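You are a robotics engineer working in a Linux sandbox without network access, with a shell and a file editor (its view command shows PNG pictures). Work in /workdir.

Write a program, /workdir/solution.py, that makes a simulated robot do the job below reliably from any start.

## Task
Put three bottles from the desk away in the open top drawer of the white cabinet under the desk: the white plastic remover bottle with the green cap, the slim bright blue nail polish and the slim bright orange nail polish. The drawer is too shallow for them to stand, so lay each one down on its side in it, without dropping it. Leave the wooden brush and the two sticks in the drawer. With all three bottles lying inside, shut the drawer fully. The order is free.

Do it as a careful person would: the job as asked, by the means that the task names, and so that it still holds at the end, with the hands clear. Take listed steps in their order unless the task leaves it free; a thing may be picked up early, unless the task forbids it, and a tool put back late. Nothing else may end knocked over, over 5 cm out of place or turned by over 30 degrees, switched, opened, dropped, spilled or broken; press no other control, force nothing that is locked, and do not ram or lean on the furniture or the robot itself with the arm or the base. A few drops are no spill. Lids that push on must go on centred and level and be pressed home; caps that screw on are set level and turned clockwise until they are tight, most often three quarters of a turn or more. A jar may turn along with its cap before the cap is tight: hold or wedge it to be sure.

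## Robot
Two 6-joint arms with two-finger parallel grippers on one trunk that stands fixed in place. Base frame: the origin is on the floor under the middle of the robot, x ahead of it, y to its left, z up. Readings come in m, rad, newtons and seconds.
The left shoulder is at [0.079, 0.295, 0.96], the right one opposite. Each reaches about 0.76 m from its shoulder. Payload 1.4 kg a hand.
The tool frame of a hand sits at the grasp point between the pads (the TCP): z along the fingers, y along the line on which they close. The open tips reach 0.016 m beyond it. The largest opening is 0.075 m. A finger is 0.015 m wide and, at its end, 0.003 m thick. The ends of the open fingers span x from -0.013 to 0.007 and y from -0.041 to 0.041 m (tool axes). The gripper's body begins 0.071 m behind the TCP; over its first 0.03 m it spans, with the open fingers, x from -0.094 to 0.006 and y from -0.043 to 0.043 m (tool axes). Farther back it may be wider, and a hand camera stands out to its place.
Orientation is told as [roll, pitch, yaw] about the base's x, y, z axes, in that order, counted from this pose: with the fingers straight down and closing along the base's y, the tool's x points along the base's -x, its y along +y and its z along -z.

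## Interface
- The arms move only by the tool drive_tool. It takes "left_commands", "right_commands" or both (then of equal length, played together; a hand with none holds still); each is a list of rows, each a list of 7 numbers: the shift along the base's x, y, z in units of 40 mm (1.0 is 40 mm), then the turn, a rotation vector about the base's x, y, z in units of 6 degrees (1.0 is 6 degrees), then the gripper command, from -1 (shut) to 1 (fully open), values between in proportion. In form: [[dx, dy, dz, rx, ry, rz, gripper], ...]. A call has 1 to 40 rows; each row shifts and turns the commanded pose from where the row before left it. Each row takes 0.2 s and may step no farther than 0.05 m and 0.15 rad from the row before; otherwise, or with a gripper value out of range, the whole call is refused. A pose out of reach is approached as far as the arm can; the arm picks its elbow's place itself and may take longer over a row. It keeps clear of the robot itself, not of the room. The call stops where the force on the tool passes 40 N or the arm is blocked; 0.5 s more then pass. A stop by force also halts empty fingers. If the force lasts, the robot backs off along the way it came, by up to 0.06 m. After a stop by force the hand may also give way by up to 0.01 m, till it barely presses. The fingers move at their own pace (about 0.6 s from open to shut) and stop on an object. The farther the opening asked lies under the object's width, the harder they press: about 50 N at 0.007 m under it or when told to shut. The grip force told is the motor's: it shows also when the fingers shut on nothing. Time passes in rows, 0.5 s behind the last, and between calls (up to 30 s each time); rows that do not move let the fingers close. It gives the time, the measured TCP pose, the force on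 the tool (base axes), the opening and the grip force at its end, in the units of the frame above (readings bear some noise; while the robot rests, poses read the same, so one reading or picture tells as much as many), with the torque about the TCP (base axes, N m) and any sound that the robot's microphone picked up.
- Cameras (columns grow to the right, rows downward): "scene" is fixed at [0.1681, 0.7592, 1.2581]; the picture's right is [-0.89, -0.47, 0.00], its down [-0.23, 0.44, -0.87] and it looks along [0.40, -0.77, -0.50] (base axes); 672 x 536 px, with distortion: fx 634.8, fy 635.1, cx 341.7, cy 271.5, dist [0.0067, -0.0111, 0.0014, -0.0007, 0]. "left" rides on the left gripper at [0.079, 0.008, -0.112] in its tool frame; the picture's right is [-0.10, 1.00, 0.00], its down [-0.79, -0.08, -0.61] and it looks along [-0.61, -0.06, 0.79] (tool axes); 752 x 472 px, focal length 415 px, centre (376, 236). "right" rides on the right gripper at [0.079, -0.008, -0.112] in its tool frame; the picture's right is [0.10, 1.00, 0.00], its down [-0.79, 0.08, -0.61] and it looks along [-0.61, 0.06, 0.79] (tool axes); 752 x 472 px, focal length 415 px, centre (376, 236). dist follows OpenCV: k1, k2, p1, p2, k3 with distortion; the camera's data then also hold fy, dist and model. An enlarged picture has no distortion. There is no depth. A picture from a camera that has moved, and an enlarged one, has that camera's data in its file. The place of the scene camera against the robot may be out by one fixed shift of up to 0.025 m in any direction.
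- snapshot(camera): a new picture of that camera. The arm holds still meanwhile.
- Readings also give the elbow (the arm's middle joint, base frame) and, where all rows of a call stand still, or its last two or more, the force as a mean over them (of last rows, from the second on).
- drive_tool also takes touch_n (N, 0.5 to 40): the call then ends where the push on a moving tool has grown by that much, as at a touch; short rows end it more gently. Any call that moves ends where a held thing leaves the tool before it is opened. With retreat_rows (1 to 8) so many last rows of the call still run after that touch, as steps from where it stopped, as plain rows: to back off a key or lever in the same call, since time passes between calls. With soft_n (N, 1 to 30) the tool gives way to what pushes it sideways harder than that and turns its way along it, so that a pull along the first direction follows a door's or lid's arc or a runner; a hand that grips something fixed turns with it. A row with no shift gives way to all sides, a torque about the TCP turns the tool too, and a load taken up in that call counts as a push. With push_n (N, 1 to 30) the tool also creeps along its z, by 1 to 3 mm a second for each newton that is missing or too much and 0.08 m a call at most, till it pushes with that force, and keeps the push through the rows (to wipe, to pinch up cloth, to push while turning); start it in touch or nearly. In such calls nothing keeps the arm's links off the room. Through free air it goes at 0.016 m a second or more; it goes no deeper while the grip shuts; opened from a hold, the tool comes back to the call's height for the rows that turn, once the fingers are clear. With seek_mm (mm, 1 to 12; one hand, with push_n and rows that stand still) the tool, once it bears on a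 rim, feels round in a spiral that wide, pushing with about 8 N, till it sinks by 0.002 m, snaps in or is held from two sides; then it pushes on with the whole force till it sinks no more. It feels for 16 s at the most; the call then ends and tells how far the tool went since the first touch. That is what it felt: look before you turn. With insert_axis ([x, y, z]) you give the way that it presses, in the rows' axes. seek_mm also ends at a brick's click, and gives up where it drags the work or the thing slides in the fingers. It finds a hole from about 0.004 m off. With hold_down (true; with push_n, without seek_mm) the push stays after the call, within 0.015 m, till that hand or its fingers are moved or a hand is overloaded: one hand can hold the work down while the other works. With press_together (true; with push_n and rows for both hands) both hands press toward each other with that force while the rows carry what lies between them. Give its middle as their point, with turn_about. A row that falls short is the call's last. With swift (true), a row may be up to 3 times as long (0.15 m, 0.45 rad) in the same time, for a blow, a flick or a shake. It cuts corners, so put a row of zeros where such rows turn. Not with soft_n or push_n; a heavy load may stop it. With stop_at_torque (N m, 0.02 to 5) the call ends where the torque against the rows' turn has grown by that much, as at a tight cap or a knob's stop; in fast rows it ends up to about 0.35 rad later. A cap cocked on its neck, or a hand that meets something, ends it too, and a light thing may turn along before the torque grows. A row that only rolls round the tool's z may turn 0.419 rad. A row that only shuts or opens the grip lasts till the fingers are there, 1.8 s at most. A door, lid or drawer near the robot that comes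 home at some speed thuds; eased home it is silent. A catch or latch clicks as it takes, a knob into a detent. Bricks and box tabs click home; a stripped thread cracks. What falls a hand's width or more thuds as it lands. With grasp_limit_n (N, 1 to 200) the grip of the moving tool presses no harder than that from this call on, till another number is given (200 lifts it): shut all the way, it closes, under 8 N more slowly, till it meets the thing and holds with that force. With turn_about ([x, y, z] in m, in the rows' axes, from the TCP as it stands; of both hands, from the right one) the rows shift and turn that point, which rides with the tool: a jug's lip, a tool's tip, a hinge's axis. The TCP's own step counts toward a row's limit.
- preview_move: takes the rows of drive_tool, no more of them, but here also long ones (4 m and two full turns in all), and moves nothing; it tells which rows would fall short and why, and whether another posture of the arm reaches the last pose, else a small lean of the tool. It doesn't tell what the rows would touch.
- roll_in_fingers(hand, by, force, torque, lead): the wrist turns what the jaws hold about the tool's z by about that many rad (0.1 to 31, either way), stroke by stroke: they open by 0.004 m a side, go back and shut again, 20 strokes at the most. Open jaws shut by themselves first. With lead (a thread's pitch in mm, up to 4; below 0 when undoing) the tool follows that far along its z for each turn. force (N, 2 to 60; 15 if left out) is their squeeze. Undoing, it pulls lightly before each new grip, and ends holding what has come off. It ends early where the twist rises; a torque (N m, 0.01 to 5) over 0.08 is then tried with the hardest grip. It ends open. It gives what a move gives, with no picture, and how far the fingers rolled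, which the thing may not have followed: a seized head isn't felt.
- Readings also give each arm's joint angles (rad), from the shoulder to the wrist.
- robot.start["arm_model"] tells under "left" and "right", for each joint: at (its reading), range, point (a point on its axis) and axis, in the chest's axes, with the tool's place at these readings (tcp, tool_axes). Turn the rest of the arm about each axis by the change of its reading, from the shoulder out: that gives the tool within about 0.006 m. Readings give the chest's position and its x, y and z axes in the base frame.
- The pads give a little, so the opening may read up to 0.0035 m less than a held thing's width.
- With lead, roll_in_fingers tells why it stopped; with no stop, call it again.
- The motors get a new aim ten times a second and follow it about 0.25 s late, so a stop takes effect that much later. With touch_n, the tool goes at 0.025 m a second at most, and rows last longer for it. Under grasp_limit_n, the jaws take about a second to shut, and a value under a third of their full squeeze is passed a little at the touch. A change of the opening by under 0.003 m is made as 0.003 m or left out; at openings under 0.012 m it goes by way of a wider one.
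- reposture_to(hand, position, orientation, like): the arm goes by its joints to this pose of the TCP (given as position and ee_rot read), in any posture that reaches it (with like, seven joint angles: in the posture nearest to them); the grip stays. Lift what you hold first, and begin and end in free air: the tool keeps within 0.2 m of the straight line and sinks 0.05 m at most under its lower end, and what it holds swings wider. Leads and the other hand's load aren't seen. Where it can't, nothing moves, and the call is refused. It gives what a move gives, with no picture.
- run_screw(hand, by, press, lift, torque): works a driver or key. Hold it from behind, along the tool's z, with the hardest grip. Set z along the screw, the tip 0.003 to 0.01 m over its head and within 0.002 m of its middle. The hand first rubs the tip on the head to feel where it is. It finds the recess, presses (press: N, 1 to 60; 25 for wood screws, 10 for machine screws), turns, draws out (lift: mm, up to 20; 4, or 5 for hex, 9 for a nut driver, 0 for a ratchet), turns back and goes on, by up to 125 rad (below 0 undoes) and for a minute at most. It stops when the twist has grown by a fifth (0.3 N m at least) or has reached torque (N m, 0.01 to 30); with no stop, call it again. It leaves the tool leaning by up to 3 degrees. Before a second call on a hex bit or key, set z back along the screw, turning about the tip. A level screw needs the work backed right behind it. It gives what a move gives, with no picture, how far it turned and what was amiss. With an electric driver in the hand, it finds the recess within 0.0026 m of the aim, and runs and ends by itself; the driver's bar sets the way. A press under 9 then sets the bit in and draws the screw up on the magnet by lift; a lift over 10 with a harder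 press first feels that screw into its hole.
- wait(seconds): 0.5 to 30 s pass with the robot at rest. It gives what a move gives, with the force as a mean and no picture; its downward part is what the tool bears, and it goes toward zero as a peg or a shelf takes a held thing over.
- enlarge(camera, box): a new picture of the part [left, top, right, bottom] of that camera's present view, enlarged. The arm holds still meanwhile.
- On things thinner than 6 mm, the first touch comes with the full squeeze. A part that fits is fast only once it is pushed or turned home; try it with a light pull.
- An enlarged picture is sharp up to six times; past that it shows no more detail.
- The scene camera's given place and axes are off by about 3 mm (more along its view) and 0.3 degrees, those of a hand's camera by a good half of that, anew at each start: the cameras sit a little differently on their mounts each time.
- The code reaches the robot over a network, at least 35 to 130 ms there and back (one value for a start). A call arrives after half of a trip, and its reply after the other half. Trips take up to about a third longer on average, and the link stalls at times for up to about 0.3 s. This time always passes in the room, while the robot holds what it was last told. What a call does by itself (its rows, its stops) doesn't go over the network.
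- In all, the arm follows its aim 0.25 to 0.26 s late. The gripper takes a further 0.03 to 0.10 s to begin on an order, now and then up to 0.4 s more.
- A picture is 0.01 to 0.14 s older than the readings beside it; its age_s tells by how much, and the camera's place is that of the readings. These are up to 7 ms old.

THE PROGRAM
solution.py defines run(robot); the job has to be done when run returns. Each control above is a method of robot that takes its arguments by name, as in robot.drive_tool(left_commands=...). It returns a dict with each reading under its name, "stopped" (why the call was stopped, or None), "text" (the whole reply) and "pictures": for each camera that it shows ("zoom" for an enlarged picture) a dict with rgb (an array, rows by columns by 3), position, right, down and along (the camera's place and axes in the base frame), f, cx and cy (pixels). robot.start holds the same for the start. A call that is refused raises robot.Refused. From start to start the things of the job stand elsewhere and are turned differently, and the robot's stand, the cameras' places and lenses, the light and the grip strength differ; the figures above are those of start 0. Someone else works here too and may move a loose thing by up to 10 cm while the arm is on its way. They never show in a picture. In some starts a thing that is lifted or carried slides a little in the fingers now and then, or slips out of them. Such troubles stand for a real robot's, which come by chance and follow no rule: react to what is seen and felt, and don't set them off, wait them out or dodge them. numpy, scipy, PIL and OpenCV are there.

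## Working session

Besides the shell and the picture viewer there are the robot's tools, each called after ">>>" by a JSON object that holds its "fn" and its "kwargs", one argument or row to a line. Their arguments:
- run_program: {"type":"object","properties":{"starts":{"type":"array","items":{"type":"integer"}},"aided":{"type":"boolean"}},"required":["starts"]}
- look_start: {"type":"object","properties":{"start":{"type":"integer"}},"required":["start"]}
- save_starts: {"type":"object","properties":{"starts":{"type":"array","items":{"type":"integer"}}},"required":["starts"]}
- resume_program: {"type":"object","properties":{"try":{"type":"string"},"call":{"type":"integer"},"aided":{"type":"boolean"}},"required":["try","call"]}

Start 0 reads:
clock: 0.0
left_position: [0.3236, 0.2252, 0.9747]
left_ee_rot: [-0.002, 0.002, 0.0]
left_ft_force: [-0.7, 1.3, 0.3]
left_wrist_torque: [0.06, -0.04, -0.05]
left_opening: 0.0749
left_gripper_force: 0.0
left_joint angles: [0.237, 0.169, 0.0, 1.662, 1.311, 1.569, 0.237]
left_elbow: [0.1231, 0.2849, 1.2199]
right_position: [0.2663, -0.061, 0.9753]
right_ee_rot: [0.001, -0.005, 0.002]
right_ft_force: [0.3, -0.6, 0.6]
right_wrist_torque: [0.01, -0.03, 0.04]
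right_opening: 0.0749
right_gripper_force: 0.1
right_joint angles: [0.763, 0.279, 0.0, 1.524, 1.333, 1.573, 0.761]
right_elbow: [0.1272, -0.2359, 1.2142]
chest position: [0.0, 0.0001, 0.9602]
chest axes: [[1.0, 0.0, 0.0], [0.0, 1.0, 0.0], [0.0, 0.0, 1.0]]
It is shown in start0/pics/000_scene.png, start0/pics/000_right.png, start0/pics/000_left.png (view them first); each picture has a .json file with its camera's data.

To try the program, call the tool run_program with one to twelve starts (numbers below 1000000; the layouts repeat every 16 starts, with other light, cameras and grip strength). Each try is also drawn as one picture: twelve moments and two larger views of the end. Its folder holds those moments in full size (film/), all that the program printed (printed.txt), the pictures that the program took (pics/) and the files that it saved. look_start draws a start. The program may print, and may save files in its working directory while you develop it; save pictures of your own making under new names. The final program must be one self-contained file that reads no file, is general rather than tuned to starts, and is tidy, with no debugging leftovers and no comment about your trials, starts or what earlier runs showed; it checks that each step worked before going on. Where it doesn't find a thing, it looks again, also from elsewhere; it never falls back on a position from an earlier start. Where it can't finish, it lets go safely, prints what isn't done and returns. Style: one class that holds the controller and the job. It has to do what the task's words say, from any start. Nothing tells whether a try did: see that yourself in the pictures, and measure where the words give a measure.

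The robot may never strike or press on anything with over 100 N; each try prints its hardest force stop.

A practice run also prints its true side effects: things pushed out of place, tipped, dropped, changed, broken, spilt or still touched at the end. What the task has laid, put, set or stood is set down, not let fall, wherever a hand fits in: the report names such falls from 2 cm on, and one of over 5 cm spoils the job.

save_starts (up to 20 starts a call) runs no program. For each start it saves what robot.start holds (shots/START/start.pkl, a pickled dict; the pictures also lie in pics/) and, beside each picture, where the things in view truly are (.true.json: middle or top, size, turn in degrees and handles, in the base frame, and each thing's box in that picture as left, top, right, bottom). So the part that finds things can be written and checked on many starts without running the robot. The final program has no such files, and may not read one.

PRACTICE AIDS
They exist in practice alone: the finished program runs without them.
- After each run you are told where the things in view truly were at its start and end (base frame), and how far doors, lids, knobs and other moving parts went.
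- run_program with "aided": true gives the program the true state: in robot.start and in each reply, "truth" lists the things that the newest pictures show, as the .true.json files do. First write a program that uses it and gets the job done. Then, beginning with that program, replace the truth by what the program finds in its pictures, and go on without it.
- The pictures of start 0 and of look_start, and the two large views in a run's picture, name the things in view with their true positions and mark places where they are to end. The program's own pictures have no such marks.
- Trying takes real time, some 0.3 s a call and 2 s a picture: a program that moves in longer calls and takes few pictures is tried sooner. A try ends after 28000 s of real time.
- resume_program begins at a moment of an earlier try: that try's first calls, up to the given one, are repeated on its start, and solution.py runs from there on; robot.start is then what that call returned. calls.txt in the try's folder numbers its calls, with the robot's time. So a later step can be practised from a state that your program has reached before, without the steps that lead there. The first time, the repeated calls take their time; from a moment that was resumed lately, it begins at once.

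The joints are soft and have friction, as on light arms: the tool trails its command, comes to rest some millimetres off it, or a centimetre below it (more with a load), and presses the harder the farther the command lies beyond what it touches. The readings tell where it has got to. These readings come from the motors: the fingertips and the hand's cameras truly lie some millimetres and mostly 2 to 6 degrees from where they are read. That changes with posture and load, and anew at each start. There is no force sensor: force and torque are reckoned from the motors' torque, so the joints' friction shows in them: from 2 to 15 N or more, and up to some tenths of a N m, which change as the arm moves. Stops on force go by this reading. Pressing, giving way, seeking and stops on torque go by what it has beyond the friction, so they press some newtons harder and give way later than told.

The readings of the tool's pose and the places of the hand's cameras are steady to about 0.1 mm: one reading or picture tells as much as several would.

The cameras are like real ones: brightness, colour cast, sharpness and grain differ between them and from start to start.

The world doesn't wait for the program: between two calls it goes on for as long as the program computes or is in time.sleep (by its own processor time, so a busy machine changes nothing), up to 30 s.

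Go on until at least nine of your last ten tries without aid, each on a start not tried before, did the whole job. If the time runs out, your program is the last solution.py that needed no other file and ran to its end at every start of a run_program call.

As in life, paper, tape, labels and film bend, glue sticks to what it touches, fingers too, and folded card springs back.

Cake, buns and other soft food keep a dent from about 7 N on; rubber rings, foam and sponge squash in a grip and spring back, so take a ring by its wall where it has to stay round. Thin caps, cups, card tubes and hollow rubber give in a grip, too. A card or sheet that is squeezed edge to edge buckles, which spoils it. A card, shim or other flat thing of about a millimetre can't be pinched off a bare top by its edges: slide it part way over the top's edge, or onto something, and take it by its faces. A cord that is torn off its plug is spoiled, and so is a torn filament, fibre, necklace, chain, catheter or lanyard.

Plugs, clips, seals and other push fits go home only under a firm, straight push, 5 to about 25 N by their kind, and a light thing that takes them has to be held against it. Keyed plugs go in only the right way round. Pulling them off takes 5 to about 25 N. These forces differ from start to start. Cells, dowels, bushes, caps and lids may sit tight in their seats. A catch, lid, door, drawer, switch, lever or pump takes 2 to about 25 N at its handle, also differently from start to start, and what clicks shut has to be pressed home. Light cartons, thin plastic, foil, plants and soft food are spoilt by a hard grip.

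```bash
cd /workdir; ls -laR . | head -50; cat start0/pics/*.json; nproc; free -g; python3 -c "import numpy, scipy, cv2, PIL; print(numpy.__version__, scipy.__version__, cv2.__version__, PIL.__version__)"; pip list 2>/dev/null
```

```text
.:
total 16
drwxr-xr-x  4 agent agent 4096 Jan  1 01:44 .
drwxr-xr-x 22 root  root  4096 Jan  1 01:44 ..
drwxr-xr-x  2 agent agent 4096 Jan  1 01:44 pics
drwxr-xr-x  3 agent agent 4096 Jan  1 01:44 start0

./pics:
total 8
drwxr-xr-x 2 agent agent 4096 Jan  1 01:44 .
drwxr-xr-x 4 agent agent 4096 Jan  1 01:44 ..

./start0:
total 12
drwxr-xr-x 3 agent agent 4096 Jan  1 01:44 .
drwxr-xr-x 4 agent agent 4096 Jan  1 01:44 ..
drwxr-xr-x 2 agent agent 4096 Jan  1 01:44 pics

./start0/pics:
total 1312
drwxr-xr-x 2 agent agent   4096 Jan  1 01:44 .
drwxr-xr-x 3 agent agent   4096 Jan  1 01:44 ..
-rw-r--r-- 1 agent agent    200 Jan  1  1970 000_left.json
-rw-r--r-- 1 agent agent 455976 Jan  1  1970 000_left.png
-rw-r--r-- 1 agent agent    197 Jan  1  1970 000_right.json
-rw-r--r-- 1 agent agent 438259 Jan  1  1970 000_right.png
-rw-r--r-- 1 agent agent    277 Jan  1  1970 000_scene.json
-rw-r--r-- 1 agent agent 422257 Jan  1  1970 000_scene.png
{"position": [0.2445, 0.2337, 1.0871], "right": [0.0972, 0.9952, -0.0021], "down": [0.7883, -0.0756, 0.6106], "along": [0.6076, -0.0611, -0.7919], "f": 414.7, "cx": 376.0, "cy": 236.0, "age_s": 0.046}{"position": [0.1859, -0.0685, 1.0857], "right": [-0.0999, 0.995, 0.0011], "down": [0.784, 0.0781, 0.6159], "along": [0.6127, 0.0624, -0.7879], "f": 414.7, "cx": 376.0, "cy": 236.0, "age_s": 0.034}{"position": [0.1681, 0.7592, 1.2581], "right": [-0.8853, -0.465, 0.0], "down": [-0.2318, 0.4413, -0.8669], "along": [0.4032, -0.7675, -0.4984], "f": 634.8, "cx": 341.7, "cy": 271.5, "fy": 635.1, "dist": [0.0067, -0.0111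, 0.0014, -0.0007, 0], "model": "radial", "age_s": 0.046}2
               total        used        free      shared  buff/cache   available
Mem:               3           0           3           0           0           3
Swap:              0           0           0
2.3.5 1.16.1 4.12.0 12.3.0
```

View /workdir/start0/pics/000_scene.png

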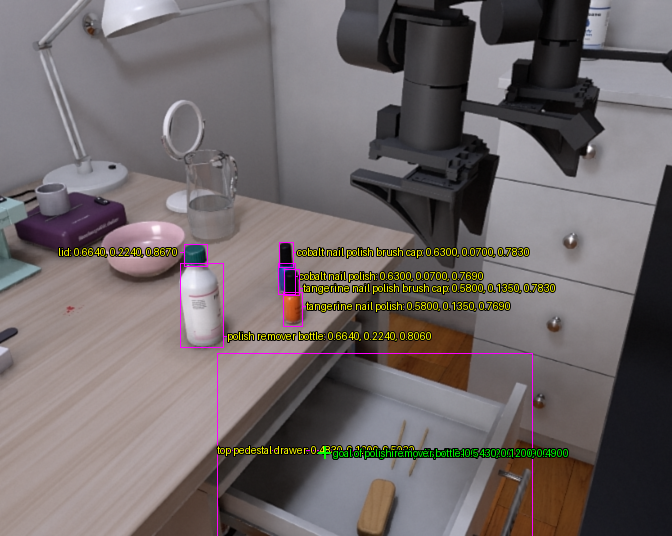

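View /workdir/start0/pics/000_right.png

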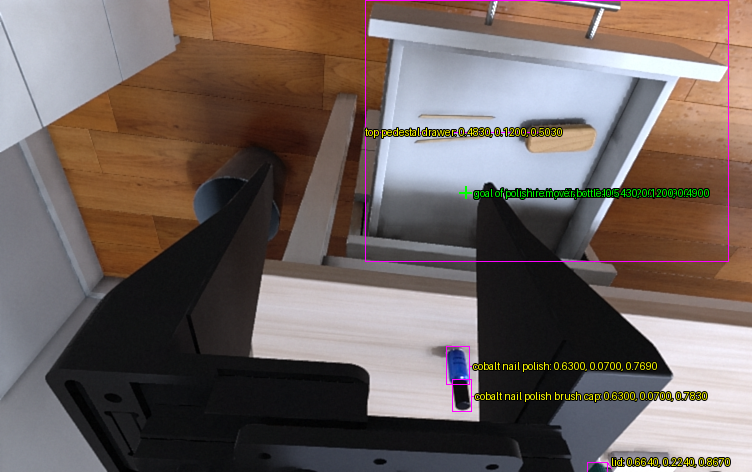

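View /workdir/start0/pics/000_left.png

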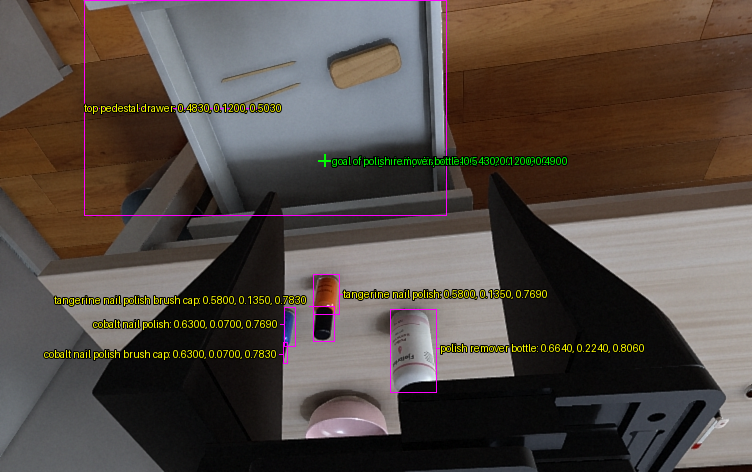

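>>> {"fn": "save_starts", "kwargs": {
  "starts": [0,1,2,3,4,5,6,7,8,9,10,11,12,13,14,15]
}}

```text
shots/0: start.pkl, pics/000_scene.true.json, pics/000_right.true.json, pics/000_left.true.json
shots/1: start.pkl, pics/000_scene.true.json, pics/000_right.true.json, pics/000_left.true.json
shots/2: start.pkl, pics/000_scene.true.json, pics/000_right.true.json, pics/000_left.true.json
shots/3: start.pkl, pics/000_scene.true.json, pics/000_right.true.json, pics/000_left.true.json
shots/4: start.pkl, pics/000_scene.true.json, pics/000_right.true.json, pics/000_left.true.json
shots/5: start.pkl, pics/000_scene.true.json, pics/000_right.true.json, pics/000_left.true.json
shots/6: start.pkl, pics/000_scene.true.json, pics/000_right.true.json, pics/000_left.true.json
shots/7: start.pkl, pics/000_scene.true.json, pics/000_right.true.json, pics/000_left.true.json
shots/8: start.pkl, pics/000_scene.true.json, pics/000_right.true.json, pics/000_left.true.json
shots/9: start.pkl, pics/000_scene.true.json, pics/000_right.true.json, pics/000_left.true.json
shots/10: start.pkl, pics/000_scene.true.json, pics/000_right.true.json, pics/000_left.true.json
shots/11: start.pkl, pics/000_scene.true.json, pics/000_right.true.json, pics/000_left.true.json
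shots/12: start.pkl, pics/000_scene.true.json, pics/000_right.true.json, pics/000_left.true.json
shots/13: start.pkl, pics/000_scene.true.json, pics/000_right.true.json, pics/000_left.true.json
shots/14: start.pkl, pics/000_scene.true.json, pics/000_right.true.json, pics/000_left.true.json
shots/15: start.pkl, pics/000_scene.true.json, pics/000_right.true.json, pics/000_left.true.json
```

```bash
cd /workdir; ls -R shots/0; for c in scene left right; do cat shots/0/pics/000_$c.true.json; echo; done; python3 -c "
import pickle
s=pickle.load(open('shots/0/start.pkl','rb'))
for k,v in s.items():
    if k=='pictures':
        for c,p in v.items(): print(c,{a:(b if a!='rgb' else b.shape) for a,b in p.items()})
    else: print(k,':',v)
"
```

```text
shots/0:
pics
start.pkl

shots/0/pics:
000_left.json
000_left.png
000_left.true.json
000_right.json
000_right.png
000_right.true.json
000_scene.json
000_scene.png
000_scene.true.json
{"time_s": 0.0, "things": [{"name": "tangerine nail polish", "centre": [0.58, 0.135, 0.769], "size": [0.026, 0.025, 0.058], "yaw": -90.0, "tilt": 0, "foot_top_z": [0.74, 0.798], "box": [283, 292, 302, 326]}, {"name": "top pedestal drawer inside", "top": [0.543, 0.12, 0.49], "size": [0.331, 0.466], "yaw": -90.0}, {"name": "cobalt nail polish", "centre": [0.63, 0.07, 0.769], "size": [0.026, 0.025, 0.058], "yaw": -90.0, "tilt": 0, "foot_top_z": [0.74, 0.798], "box": [278, 263, 295, 294]}, {"name": "polish remover bottle", "centre": [0.664, 0.224, 0.806], "size": [0.048, 0.048, 0.133], "yaw": -57.0, "tilt": 0, "foot_top_z": [0.74, 0.873], "box": [180, 263, 223, 347]}, {"name": "top pedestal drawer", "centre": [0.483, 0.12, 0.503], "handles": [[0.242, 0.12, 0.516]], "moves": "slides", "axis": [-1.0, 0.0, 0.0], "now": 0.3, "shut_open": [0.0, 0.455], "box":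 [217, 353, 532, 547]}, {"name": "tangerine nail polish brush cap", "centre": [0.58, 0.135, 0.783], "size": [0.02, 0.019, 0.072], "yaw": -90.0, "tilt": 0, "foot_top_z": [0.747, 0.819], "box": [284, 269, 299, 295]}, {"name": "lid", "centre": [0.664, 0.224, 0.867], "size": [0.028, 0.028, 0.018], "yaw": -57.0, "tilt": 0, "foot_top_z": [0.858, 0.876], "box": [184, 244, 207, 266]}, {"name": "cobalt nail polish brush cap", "centre": [0.63, 0.07, 0.783], "size": [0.02, 0.019, 0.072], "yaw": -90.0, "tilt": 0, "foot_top_z": [0.747, 0.819], "box": [279, 242, 293, 267]}]}
{"time_s": 0.0, "things": [{"name": "tangerine nail polish", "centre": [0.58, 0.135, 0.769], "size": [0.026, 0.025, 0.058], "yaw": -90.0, "tilt": 0, "foot_top_z": [0.74, 0.798], "box": [313, 274, 339, 314]}, {"name": "top pedestal drawer inside", "top": [0.543, 0.12, 0.49], "size": [0.331, 0.466], "yaw": -90.0}, {"name": "cobalt nail polish", "centre": [0.63, 0.07, 0.769], "size": [0.026, 0.025, 0.058], "yaw": -90.0, "tilt": 0, "foot_top_z": [0.74, 0.798], "box": [284, 307, 295, 346]}, {"name": "polish remover bottle", "centre": [0.664, 0.224, 0.806], "size": [0.048, 0.048, 0.133], "yaw": -57.0, "tilt": 0, "foot_top_z": [0.74, 0.873], "box": [390, 309, 436, 392]}, {"name": "top pedestal drawer", "centre": [0.483, 0.12, 0.503], "handles": [[0.242, 0.12, 0.516]], "moves": "slides", "axis": [-1.0, 0.0, 0.0], "now": 0.3, "shut_open": [0.0, 0.455], "box": [84, 0, 446, 215]}, {"name": "tangerine nail polish brush cap", "centre": [0.58, 0.135, 0.783], "size": [0.02, 0.019, 0.072], "yaw": -90.0, "tilt": 0, "foot_top_z": [0.747, 0.819], "box": [313, 306, 334, 341]}, {"name": "lid", "centre": [0.664, 0.224, 0.867], "size": [0.028, 0.028, 0.018], "yaw": -57.0, "tilt": 0, "foot_top_z": [0.858, 0.876]}, {"name": "cobalt nail polish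 brush cap", "centre": [0.63, 0.07, 0.783], "size": [0.02, 0.019, 0.072], "yaw": -90.0, "tilt": 0, "foot_top_z": [0.747, 0.819], "box": [283, 342, 287, 363]}]}
{"time_s": 0.0, "things": [{"name": "tangerine nail polish", "centre": [0.58, 0.135, 0.769], "size": [0.026, 0.025, 0.058], "yaw": -90.0, "tilt": 0, "foot_top_z": [0.74, 0.798]}, {"name": "top pedestal drawer inside", "top": [0.543, 0.12, 0.49], "size": [0.331, 0.466], "yaw": -90.0}, {"name": "cobalt nail polish", "centre": [0.63, 0.07, 0.769], "size": [0.026, 0.025, 0.058], "yaw": -90.0, "tilt": 0, "foot_top_z": [0.74, 0.798], "box": [446, 346, 469, 384]}, {"name": "polish remover bottle", "centre": [0.664, 0.224, 0.806], "size": [0.048, 0.048, 0.133], "yaw": -57.0, "tilt": 0, "foot_top_z": [0.74, 0.873]}, {"name": "top pedestal drawer", "centre": [0.483, 0.12, 0.503], "handles": [[0.242, 0.12, 0.516]], "moves": "slides", "axis": [-1.0, 0.0, 0.0], "now": 0.3, "shut_open": [0.0, 0.455], "box": [365, 0, 728, 261]}, {"name": "tangerine nail polish brush cap", "centre": [0.58, 0.135, 0.783], "size": [0.02, 0.019, 0.072], "yaw": -90.0, "tilt": 0, "foot_top_z": [0.747, 0.819]}, {"name": "lid", "centre": [0.664, 0.224, 0.867], "size": [0.028, 0.028, 0.018], "yaw": -57.0, "tilt": 0, "foot_top_z": [0.858, 0.876], "box": [587, 462, 607, 472]}, {"name": "cobalt nail polish brush cap", "centre": [0.63, 0.07, 0.783], "size": [0.02, 0.019, 0.072], "yaw": -90.0, "tilt": 0, "foot_top_z": [0.747, 0.819], "box": [452, 379, 471, 411]}]}
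stopped : None
text : clock: 0.0
left_position: [0.3236, 0.2252, 0.9747]
left_ee_rot: [-0.002, 0.002, 0.0]
left_ft_force: [-0.7, 1.3, 0.3]
left_wrist_torque: [0.06, -0.04, -0.05]
left_opening: 0.0749
left_gripper_force: 0.0
left_joint angles: [0.237, 0.169, 0.0, 1.662, 1.311, 1.569, 0.237]
left_elbow: [0.1231, 0.2849, 1.2199]
right_position: [0.2663, -0.061, 0.9753]
right_ee_rot: [0.001, -0.005, 0.002]
right_ft_force: [0.3, -0.6, 0.6]
right_wrist_torque: [0.01, -0.03, 0.04]
right_opening: 0.0749
right_gripper_force: 0.1
right_joint angles: [0.763, 0.279, 0.0, 1.524, 1.333, 1.573, 0.761]
right_elbow: [0.1272, -0.2359, 1.2142]
chest position: [0.0, 0.0001, 0.9602]
chest axes: [[1.0, 0.0, 0.0], [0.0, 1.0, 0.0], [0.0, 0.0, 1.0]]
clock : 0.0
left_position : [0.3236, 0.2252, 0.9747]
left_ee_rot : [-0.002, 0.002, 0.0]
left_ft_force : [-0.7, 1.3, 0.3]
left_wrist_torque : [0.06, -0.04, -0.05]
left_opening : 0.0749
left_gripper_force : 0.0
left_joint angles : [0.237, 0.169, 0.0, 1.662, 1.311, 1.569, 0.237]
left_elbow : [0.1231, 0.2849, 1.2199]
right_position : [0.2663, -0.061, 0.9753]
right_ee_rot : [0.001, -0.005, 0.002]
right_ft_force : [0.3, -0.6, 0.6]
right_wrist_torque : [0.01, -0.03, 0.04]
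right_opening : 0.0749
right_gripper_force : 0.1
right_joint angles : [0.763, 0.279, 0.0, 1.524, 1.333, 1.573, 0.761]
right_elbow : [0.1272, -0.2359, 1.2142]
chest position : [0.0, 0.0001, 0.9602]
chest axes : [[1.0, 0.0, 0.0], [0.0, 1.0, 0.0], [0.0, 0.0, 1.0]]
scene {'position': array([0.1681, 0.7592, 1.2581]), 'right': array([-0.8853, -0.465 ,  0.    ]), 'down': array([-0.2318,  0.4413, -0.8669]), 'along': array([ 0.4032, -0.7675, -0.4984]), 'f': 634.8, 'cx': 341.7, 'cy': 271.5, 'fy': 635.1, 'dist': array([ 0.0067, -0.0111,  0.0014, -0.0007,  0.    ]), 'model': 'radial', 'age_s': 0.046, 'rgb': (536, 672, 3)}
right {'position': array([ 0.1859, -0.0685,  1.0857]), 'right': array([-0.0999,  0.995 ,  0.0011]), 'down': array([0.784 , 0.0781, 0.6159]), 'along': array([ 0.6127,  0.0624, -0.7879]), 'f': 414.7, 'cx': 376.0, 'cy': 236.0, 'age_s': 0.034, 'rgb': (472, 752, 3)}
left {'position': array([0.2445, 0.2337, 1.0871]), 'right': array([ 0.0972,  0.9952, -0.0021]), 'down': array([ 0.7883, -0.0756,  0.6106]), 'along': array([ 0.6076, -0.0611, -0.7919]), 'f': 414.7, 'cx': 376.0, 'cy': 236.0, 'age_s': 0.046, 'rgb': (472, 752, 3)}
arm_model : {'left': {'at': [0.23771, 0.16982, 0.0, 1.66225, 1.31109, 1.56888, 0.23771], 'range': [[-2.58309, 3.01942], [-1.53589, 2.05949], [0.0, 0.0], [0.03491, 3.05433], [-1.53589, 1.53589], [0.03491, 3.10669], [-2.05949, 2.05949]], 'point': [[0.06, 0.3, -0.0409], [0.0794, 0.2953, 0.0], [0.0794, 0.2953, 0.0], [0.1228, 0.2848, 0.2602], [0.3679, 0.2253, 0.2549], [0.4062, 0.2161, 0.1808], [0.3677, 0.2253, 0.1456]], 'axis': [[0.0, 0.0, -1.0], [0.2356, 0.9719, 0.0], [0.0, 0.0, 0.0], [0.2356, 0.9719, 0.0], [0.2356, 0.9719, 0.0], [0.9719, -0.2356, -0.0015], [0.0019, 0.0015, 1.0]], 'slides': [False, False, False, False, False, False, False], 'tcp': [0.3235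, 0.2252, 0.0147], 'tool_axes': [[-1.0, 0.0001, 0.0019], [0.0001, 1.0, -0.0015], [-0.0019, -0.0015, -1.0]]}, 'right': {'at': [0.76306, 0.2789, 0.0, 1.52385, 1.33396, 1.57254, 0.76114], 'range': [[-2.58309, 3.01942], [-1.53589, 2.05949], [0.0, 0.0], [0.03491, 3.05433], [-1.53589, 1.53589], [0.03491, 3.10669], [-2.05949, 2.05949]], 'point': [[0.06, -0.3, -0.0409], [0.0744, -0.2862, 0.0], [0.0744, -0.2862, 0.0], [0.127, -0.2359, 0.2538], [0.3093, -0.0616, 0.2559], [0.3381, -0.0341, 0.1821], [0.3097, -0.0613, 0.1466]], 'axis': [[0.0, 0.0, 1.0], [-0.6911, 0.7228, 0.0], [0.0, 0.0, 0.0], [-0.6911, 0.7228, 0.0], [-0.6911, 0.7228, 0.0], [-0.7228, -0.6911, -0.005], [0.0048, 0.0022, -1.0]], 'slides': [False, False, False, False, False, False, False], 'tcp': [0.2664, -0.0611, 0.0154], 'tool_axes': [[-1.0, -0.0018, -0.0048], [-0.0018, 1.0, 0.0022], [0.0048, 0.0022, -1.0]]}}
```

```bash
cd /workdir; cat > /tmp/mont.py <<'E'
import sys,cv2,numpy as np
def mont(files,cols,scale,out,labels=None):
    ims=[cv2.imread(f) for f in files]
    ims=[cv2.resize(i,None,fx=scale,fy=scale,interpolation=cv2.INTER_AREA) for i in ims]
    h=max(i.shape[0] for i in ims);w=max(i.shape[1] for i in ims)
    rows=(len(ims)+cols-1)//cols
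    M=np.zeros((rows*h,cols*w,3),np.uint8)
    for k,i in enumerate(ims):
        r,c=divmod(k,cols);M[r*h:r*h+i.shape[0],c*w:c*w+i.shape[1]]=i
        cv2.putText(M,labels[k] if labels else files[k][-28:],(c*w+4,r*h+16),0,0.5,(0,255,255),1)
    cv2.imwrite(out,M)
if __name__=='__main__':
    mont(sys.argv[4:],int(sys.argv[1]),float(sys.argv[2]),sys.argv[3])
E
mkdir -p tools view; cp /tmp/mont.py tools/
python3 tools/mont.py 4 0.7 view/scenes.png $(for i in $(seq 0 15); do echo shots/$i/pics/000_scene.png; done)
python3 - <<'E'
import json,pickle
for i in range(16):
    s=pickle.load(open(f'/workdir/shots/{i}/start.pkl','rb'))
    T={}
    for c in ('scene','left','right'):
        for t in json.load(open(f'/workdir/shots/{i}/pics/000_{c}.true.json'))['things']: T.setdefault(t['name'],t)
    print(i,'L',s['left_position'],'R',s['right_position'],'cam',s['pictures']['scene']['position'],s['pictures']['scene']['along'],s['pictures']['scene']['f'],s['pictures']['left']['f'], s['chest position'])
    for n,t in sorted(T.items()):
        if 'cap' in n or n=='lid':continue
        print('    ',n,{k:v for k,v in t.items() if k not in('name','box','tilt','moves')})
E
```

```text
0 L [0.3236, 0.2252, 0.9747] R [0.2663, -0.061, 0.9753] cam [0.1681 0.7592 1.2581] [ 0.4032 -0.7675 -0.4984] 634.8 414.7 [0.0, 0.0001, 0.9602]
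     cobalt nail polish {'centre': [0.63, 0.07, 0.769], 'size': [0.026, 0.025, 0.058], 'yaw': -90.0, 'foot_top_z': [0.74, 0.798]}
     polish remover bottle {'centre': [0.664, 0.224, 0.806], 'size': [0.048, 0.048, 0.133], 'yaw': -57.0, 'foot_top_z': [0.74, 0.873]}
     tangerine nail polish {'centre': [0.58, 0.135, 0.769], 'size': [0.026, 0.025, 0.058], 'yaw': -90.0, 'foot_top_z': [0.74, 0.798]}
     top pedestal drawer {'centre': [0.483, 0.12, 0.503], 'handles': [[0.242, 0.12, 0.516]], 'axis': [-1.0, 0.0, 0.0], 'now': 0.3, 'shut_open': [0.0, 0.455]}
     top pedestal drawer inside {'top': [0.543, 0.12, 0.49], 'size': [0.331, 0.466], 'yaw': -90.0}
1 L [0.2976, 0.155, 0.9758] R [0.2649, -0.0703, 0.9753] cam [0.4928 0.7864 1.3022] [ 0.0545 -0.8106 -0.583 ] 574.9 414.7 [-0.0001, -0.0, 0.9599]
     cobalt nail polish {'centre': [0.68, 0.02, 0.769], 'size': [0.026, 0.025, 0.058], 'yaw': -90.0, 'foot_top_z': [0.74, 0.798]}
     polish remover bottle {'centre': [0.694, 0.183, 0.806], 'size': [0.048, 0.048, 0.133], 'yaw': 9.0, 'foot_top_z': [0.74, 0.873]}
     tangerine nail polish {'centre': [0.63, 0.085, 0.769], 'size': [0.026, 0.025, 0.058], 'yaw': -90.0, 'foot_top_z': [0.74, 0.798]}
     top pedestal drawer {'centre': [0.533, 0.07, 0.503], 'handles': [[0.292, 0.07, 0.516]], 'axis': [-1.0, 0.0, 0.0], 'now': 0.3, 'shut_open': [0.0, 0.455]}
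     top pedestal drawer inside {'top': [0.593, 0.07, 0.49], 'size': [0.331, 0.466], 'yaw': -90.0}
2 L [0.3161, 0.1063, 0.9757] R [0.3129, -0.1181, 0.9964] cam [ 0.3378 -0.5789  1.4376] [ 0.2232  0.6947 -0.6838] 725.5 414.7 [-0.0001, 0.0001, 0.96]
     cobalt nail polish {'centre': [0.68, -0.08, 0.769], 'size': [0.026, 0.025, 0.058], 'yaw': -90.0, 'foot_top_z': [0.74, 0.798]}
     polish remover bottle {'centre': [0.628, 0.066, 0.806], 'size': [0.048, 0.048, 0.133], 'yaw': -27.0, 'foot_top_z': [0.74, 0.873]}
     tangerine nail polish {'centre': [0.63, -0.015, 0.769], 'size': [0.026, 0.025, 0.058], 'yaw': -90.0, 'foot_top_z': [0.74, 0.798]}
     top pedestal drawer {'centre': [0.533, -0.03, 0.503], 'handles': [[0.292, -0.03, 0.516]], 'axis': [-1.0, 0.0, 0.0], 'now': 0.3, 'shut_open': [0.0, 0.455]}
     top pedestal drawer inside {'top': [0.593, -0.03, 0.49], 'size': [0.331, 0.466], 'yaw': -90.0}
3 L [0.2958, 0.1554, 1.0059] R [0.266, -0.0637, 1.007] cam [ 0.1701 -0.8081  1.5756] [ 0.2495  0.7578 -0.6029] 725.5 414.7 [-0.0001, 0.0001, 0.9601]
     cobalt nail polish {'centre': [0.63, 0.02, 0.769], 'size': [0.026, 0.025, 0.058], 'yaw': -90.0, 'foot_top_z': [0.74, 0.798]}
     polish remover bottle {'centre': [0.644, 0.157, 0.806], 'size': [0.048, 0.048, 0.133], 'yaw': 76.0, 'foot_top_z': [0.74, 0.873]}
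     tangerine nail polish {'centre': [0.58, 0.085, 0.769], 'size': [0.026, 0.025, 0.058], 'yaw': -90.0, 'foot_top_z': [0.74, 0.798]}
     top pedestal drawer {'centre': [0.483, 0.07, 0.503], 'handles': [[0.242, 0.07, 0.516]], 'axis': [-1.0, 0.0, 0.0], 'now': 0.3, 'shut_open': [0.0, 0.455]}
     top pedestal drawer inside {'top': [0.543, 0.07, 0.49], 'size': [0.331, 0.466], 'yaw': -90.0}
4 L [0.294, 0.1609, 0.9988] R [0.2994, -0.148, 0.9748] cam [ 0.0833 -0.5091  1.2991] [ 0.5668  0.6266 -0.5349] 618.5 414.7 [-0.0001, -0.0001, 0.9598]
     cobalt nail polish {'centre': [0.73, -0.03, 0.769], 'size': [0.026, 0.025, 0.058], 'yaw': -90.0, 'foot_top_z': [0.74, 0.798]}
     polish remover bottle {'centre': [0.79, 0.092, 0.806], 'size': [0.048, 0.048, 0.133], 'yaw': 143.0, 'foot_top_z': [0.74, 0.873]}
     tangerine nail polish {'centre': [0.68, 0.035, 0.769], 'size': [0.026, 0.025, 0.058], 'yaw': -90.0, 'foot_top_z': [0.74, 0.798]}
     top pedestal drawer {'centre': [0.583, 0.02, 0.503], 'handles': [[0.342, 0.02, 0.516]], 'axis': [-1.0, 0.0, 0.0], 'now': 0.3, 'shut_open': [0.0, 0.455]}
     top pedestal drawer inside {'top': [0.643, 0.02, 0.49], 'size': [0.331, 0.466], 'yaw': -90.0}
5 L [0.2718, -0.0023, 0.9766] R [0.2764, -0.3919, 1.0254] cam [0.885  0.5626 1.5684] [-0.3822 -0.6551 -0.6518] 725.5 414.7 [0.0, -0.0001, 0.9599]
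     cobalt nail polish {'centre': [0.495, -0.396, 0.769], 'size': [0.026, 0.025, 0.058], 'yaw': -135.0, 'foot_top_z': [0.74, 0.798]}
     polish remover bottle {'centre': [0.585, -0.276, 0.806], 'size': [0.048, 0.048, 0.133], 'yaw': 124.0, 'foot_top_z': [0.74, 0.873]}
     tangerine nail polish {'centre': [0.506, -0.315, 0.769], 'size': [0.026, 0.025, 0.058], 'yaw': -135.0, 'foot_top_z': [0.74, 0.798]}
     top pedestal drawer {'centre': [0.426, -0.256, 0.503], 'handles': [[0.256, -0.086, 0.516]], 'axis': [-0.71, 0.71, 0.0], 'now': 0.3, 'shut_open': [0.0, 0.455]}
     top pedestal drawer inside {'top': [0.469, -0.299, 0.49], 'size': [0.331, 0.466], 'yaw': -135.0}
     water jug {'centre': [0.566, -0.636, 0.812], 'size': [0.12, 0.081, 0.145], 'yaw': -135.0, 'foot_top_z': [0.74, 0.885], 'handles': [[0.528, -0.674, 0.832]]}
6 L [0.2599, 0.0777, 1.0126] R [0.3092, -0.1228, 0.9754] cam [ 0.4949 -0.6672  1.4053] [ 0.088   0.7688 -0.6334] 725.5 414.7 [-0.0, 0.0, 0.9599]
     cobalt nail polish {'centre': [0.68, -0.08, 0.769], 'size': [0.026, 0.025, 0.058], 'yaw': -90.0, 'foot_top_z': [0.74, 0.798]}
     polish remover bottle {'centre': [0.773, -0.019, 0.806], 'size': [0.048, 0.048, 0.133], 'yaw': -86.0, 'foot_top_z': [0.74, 0.873]}
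     tangerine nail polish {'centre': [0.63, -0.015, 0.769], 'size': [0.026, 0.025, 0.058], 'yaw': -90.0, 'foot_top_z': [0.74, 0.798]}
     top pedestal drawer {'centre': [0.533, -0.03, 0.503], 'handles': [[0.292, -0.03, 0.516]], 'axis': [-1.0, 0.0, 0.0], 'now': 0.3, 'shut_open': [0.0, 0.455]}
     top pedestal drawer inside {'top': [0.593, -0.03, 0.49], 'size': [0.331, 0.466], 'yaw': -90.0}
7 L [0.3362, 0.2053, 0.9756] R [0.2659, -0.0566, 0.9752] cam [ 0.3483 -0.4265  1.4888] [ 0.2237  0.666  -0.7116] 663.6 414.7 [-0.0, 0.0001, 0.9601]
     cobalt nail polish {'centre': [0.68, 0.02, 0.769], 'size': [0.026, 0.025, 0.058], 'yaw': -90.0, 'foot_top_z': [0.74, 0.798]}
     polish remover bottle {'centre': [0.689, 0.295, 0.806], 'size': [0.048, 0.048, 0.133], 'yaw': 89.0, 'foot_top_z': [0.74, 0.873]}
     tangerine nail polish {'centre': [0.63, 0.085, 0.769], 'size': [0.026, 0.025, 0.058], 'yaw': -90.0, 'foot_top_z': [0.74, 0.798]}
     top pedestal drawer {'centre': [0.533, 0.07, 0.503], 'handles': [[0.292, 0.07, 0.516]], 'axis': [-1.0, 0.0, 0.0], 'now': 0.3, 'shut_open': [0.0, 0.455]}
     top pedestal drawer inside {'top': [0.593, 0.07, 0.49], 'size': [0.331, 0.466], 'yaw': -90.0}
8 L [0.303, 0.1409, 0.9976] R [0.3178, -0.0973, 0.9752] cam [0.1989 0.6848 1.2661] [ 0.3731 -0.7351 -0.566 ] 513.1 414.7 [0.0, -0.0, 0.96]
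     cobalt nail polish {'centre': [0.63, -0.03, 0.769], 'size': [0.026, 0.025, 0.058], 'yaw': -90.0, 'foot_top_z': [0.74, 0.798]}
     polish remover bottle {'centre': [0.716, 0.129, 0.806], 'size': [0.048, 0.048, 0.133], 'yaw': -134.0, 'foot_top_z': [0.74, 0.873]}
     tangerine nail polish {'centre': [0.58, 0.035, 0.769], 'size': [0.026, 0.025, 0.058], 'yaw': -90.0, 'foot_top_z': [0.74, 0.798]}
     top pedestal drawer {'centre': [0.483, 0.02, 0.503], 'handles': [[0.242, 0.02, 0.516]], 'axis': [-1.0, 0.0, 0.0], 'now': 0.3, 'shut_open': [0.0, 0.455]}
     top pedestal drawer inside {'top': [0.543, 0.02, 0.49], 'size': [0.331, 0.466], 'yaw': -90.0}
9 L [0.3313, 0.2151, 0.9753] R [0.2615, -0.0811, 0.9998] cam [ 0.3646 -0.5645  1.3779] [ 0.2405  0.7588 -0.6054] 725.5 414.7 [-0.0001, 0.0003, 0.9602]
     cobalt nail polish {'centre': [0.68, 0.02, 0.769], 'size': [0.026, 0.025, 0.058], 'yaw': -90.0, 'foot_top_z': [0.74, 0.798]}
     polish remover bottle {'centre': [0.801, 0.108, 0.806], 'size': [0.048, 0.048, 0.133], 'yaw': -106.0, 'foot_top_z': [0.74, 0.873]}
     tangerine nail polish {'centre': [0.63, 0.085, 0.769], 'size': [0.026, 0.025, 0.058], 'yaw': -90.0, 'foot_top_z': [0.74, 0.798]}
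     top pedestal drawer {'centre': [0.533, 0.07, 0.503], 'handles': [[0.292, 0.07, 0.516]], 'axis': [-1.0, 0.0, 0.0], 'now': 0.3, 'shut_open': [0.0, 0.455]}
     top pedestal drawer inside {'top': [0.593, 0.07, 0.49], 'size': [0.331, 0.466], 'yaw': -90.0}
10 L [0.2678, 0.4526, 0.9716] R [0.2886, -0.1648, 1.0146] cam [0.4933 0.8571 1.4217] [ 0.0412 -0.8086 -0.5869] 725.1 414.7 [0.0001, 0.0001, 0.96]
     cobalt nail polish {'centre': [0.68, -0.08, 0.769], 'size': [0.026, 0.025, 0.058], 'yaw': -90.0, 'foot_top_z': [0.74, 0.798]}
     polish remover bottle {'centre': [0.714, 0.043, 0.806], 'size': [0.048, 0.048, 0.133], 'yaw': -76.0, 'foot_top_z': [0.74, 0.873]}
     tangerine nail polish {'centre': [0.63, -0.015, 0.769], 'size': [0.026, 0.025, 0.058], 'yaw': -90.0, 'foot_top_z': [0.74, 0.798]}
     top pedestal drawer {'centre': [0.533, -0.03, 0.503], 'handles': [[0.292, -0.03, 0.516]], 'axis': [-1.0, 0.0, 0.0], 'now': 0.3, 'shut_open': [0.0, 0.455]}
     top pedestal drawer inside {'top': [0.593, -0.03, 0.49], 'size': [0.331, 0.466], 'yaw': -90.0}
11 L [0.2755, 0.1876, 1.0141] R [0.3134, -0.1117, 0.9755] cam [0.0826 0.5499 1.3552] [ 0.531  -0.5806 -0.6172] 618.8 414.7 [0.0, 0.0, 0.9603]
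     cobalt nail polish {'centre': [0.68, 0.02, 0.769], 'size': [0.026, 0.025, 0.058], 'yaw': -90.0, 'foot_top_z': [0.74, 0.798]}
     polish remover bottle {'centre': [0.745, 0.222, 0.806], 'size': [0.048, 0.048, 0.133], 'yaw': 92.0, 'foot_top_z': [0.74, 0.873]}
     tangerine nail polish {'centre': [0.63, 0.085, 0.769], 'size': [0.026, 0.025, 0.058], 'yaw': -90.0, 'foot_top_z': [0.74, 0.798]}
     top pedestal drawer {'centre': [0.533, 0.07, 0.503], 'handles': [[0.292, 0.07, 0.516]], 'axis': [-1.0, 0.0, 0.0], 'now': 0.3, 'shut_open': [0.0, 0.455]}
     top pedestal drawer inside {'top': [0.593, 0.07, 0.49], 'size': [0.331, 0.466], 'yaw': -90.0}
12 L [0.3586, 0.2571, 0.9756] R [0.2697, -0.047, 0.9753] cam [0.2667 0.6453 1.458 ] [ 0.383  -0.5511 -0.7413] 694.9 414.7 [0.0001, 0.0, 0.9601]
     cobalt nail polish {'centre': [0.68, 0.12, 0.769], 'size': [0.026, 0.025, 0.058], 'yaw': -90.0, 'foot_top_z': [0.74, 0.798]}
     polish remover bottle {'centre': [0.71, 0.326, 0.806], 'size': [0.048, 0.048, 0.133], 'yaw': 71.0, 'foot_top_z': [0.74, 0.873]}
     tangerine nail polish {'centre': [0.63, 0.185, 0.769], 'size': [0.026, 0.025, 0.058], 'yaw': -90.0, 'foot_top_z': [0.74, 0.798]}
     top pedestal drawer {'centre': [0.533, 0.17, 0.503], 'handles': [[0.292, 0.17, 0.516]], 'axis': [-1.0, 0.0, 0.0], 'now': 0.3, 'shut_open': [0.0, 0.455]}
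     top pedestal drawer inside {'top': [0.593, 0.17, 0.49], 'size': [0.331, 0.466], 'yaw': -90.0}
13 L [0.3166, 0.2306, 0.9742] R [0.2638, -0.0699, 1.0148] cam [ 0.358  -0.7789  1.6629] [ 0.1765  0.7454 -0.6429] 725.5 414.7 [-0.0001, -0.0002, 0.9598]
     cobalt nail polish {'centre': [0.73, 0.02, 0.769], 'size': [0.026, 0.025, 0.058], 'yaw': -90.0, 'foot_top_z': [0.74, 0.798]}
     polish remover bottle {'centre': [0.757, 0.298, 0.806], 'size': [0.048, 0.048, 0.133], 'yaw': 133.0, 'foot_top_z': [0.74, 0.873]}
     tangerine nail polish {'centre': [0.68, 0.085, 0.769], 'size': [0.026, 0.025, 0.058], 'yaw': -90.0, 'foot_top_z': [0.74, 0.798]}
     top pedestal drawer {'centre': [0.583, 0.07, 0.503], 'handles': [[0.342, 0.07, 0.516]], 'axis': [-1.0, 0.0, 0.0], 'now': 0.3, 'shut_open': [0.0, 0.455]}
     top pedestal drawer inside {'top': [0.643, 0.07, 0.49], 'size': [0.331, 0.466], 'yaw': -90.0}
14 L [0.2525, 0.1004, 1.0251] R [0.3137, -0.1164, 0.9751] cam [0.2997 0.7743 1.7101] [ 0.1554 -0.6392 -0.7532] 725.5 414.7 [0.0002, 0.0, 0.96]
     cobalt nail polish {'centre': [0.68, -0.08, 0.769], 'size': [0.026, 0.025, 0.058], 'yaw': -90.0, 'foot_top_z': [0.74, 0.798]}
     polish remover bottle {'centre': [0.6, 0.12, 0.806], 'size': [0.048, 0.048, 0.133], 'yaw': 174.0, 'foot_top_z': [0.74, 0.873]}
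     tangerine nail polish {'centre': [0.63, -0.015, 0.769], 'size': [0.026, 0.025, 0.058], 'yaw': -90.0, 'foot_top_z': [0.74, 0.798]}
     top pedestal drawer {'centre': [0.533, -0.03, 0.503], 'handles': [[0.292, -0.03, 0.516]], 'axis': [-1.0, 0.0, 0.0], 'now': 0.3, 'shut_open': [0.0, 0.455]}
     top pedestal drawer inside {'top': [0.593, -0.03, 0.49], 'size': [0.331, 0.466], 'yaw': -90.0}
15 L [0.2958, 0.1557, 0.9749] R [0.3028, -0.1415, 1.0109] cam [ 0.263  -0.5898  1.3525] [ 0.3583  0.7333 -0.5779] 684.6 414.7 [0.0, 0.0001, 0.9599]
     cobalt nail polish {'centre': [0.73, -0.03, 0.769], 'size': [0.026, 0.025, 0.058], 'yaw': -90.0, 'foot_top_z': [0.74, 0.798]}
     polish remover bottle {'centre': [0.741, 0.124, 0.806], 'size': [0.048, 0.048, 0.133], 'yaw': -160.0, 'foot_top_z': [0.74, 0.873]}
     tangerine nail polish {'centre': [0.68, 0.035, 0.769], 'size': [0.026, 0.025, 0.058], 'yaw': -90.0, 'foot_top_z': [0.74, 0.798]}
     top pedestal drawer {'centre': [0.583, 0.02, 0.503], 'handles': [[0.342, 0.02, 0.516]], 'axis': [-1.0, 0.0, 0.0], 'now': 0.3, 'shut_open': [0.0, 0.455]}
     top pedestal drawer inside {'top': [0.643, 0.02, 0.49], 'size': [0.331, 0.466], 'yaw': -90.0}
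```

View /workdir/view/scenes.png

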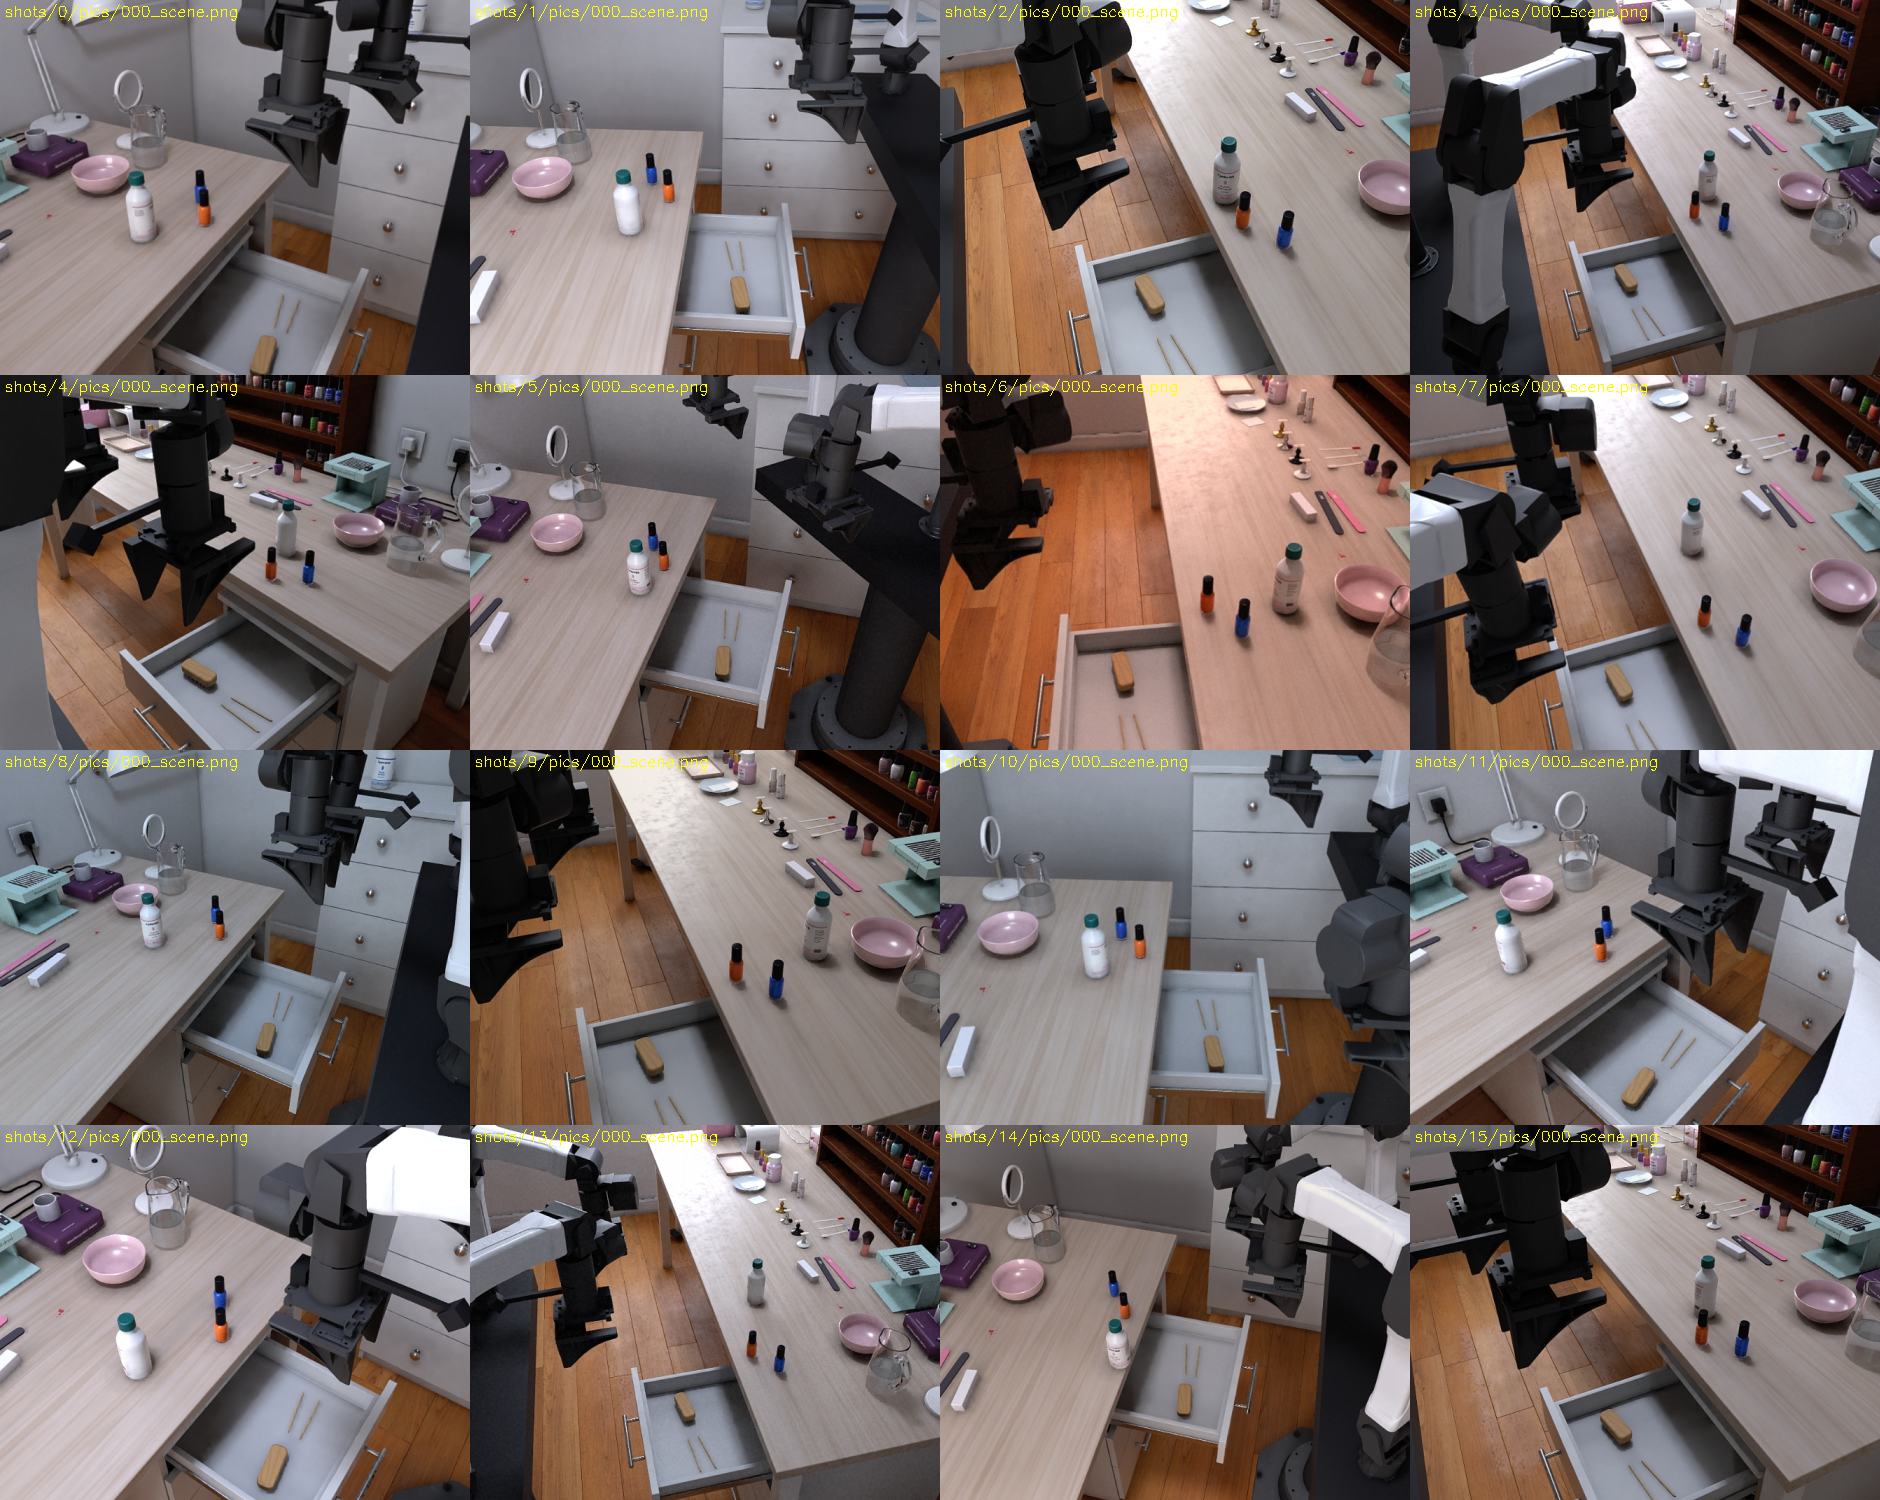

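```bash
cd /workdir; python3 tools/mont.py 4 0.62 view/lefts.png $(for i in $(seq 0 15); do echo shots/$i/pics/000_left.png; done); python3 tools/mont.py 4 0.62 view/rights.png $(for i in $(seq 0 15); do echo shots/$i/pics/000_right.png; done)
```

```text
(no output)
```

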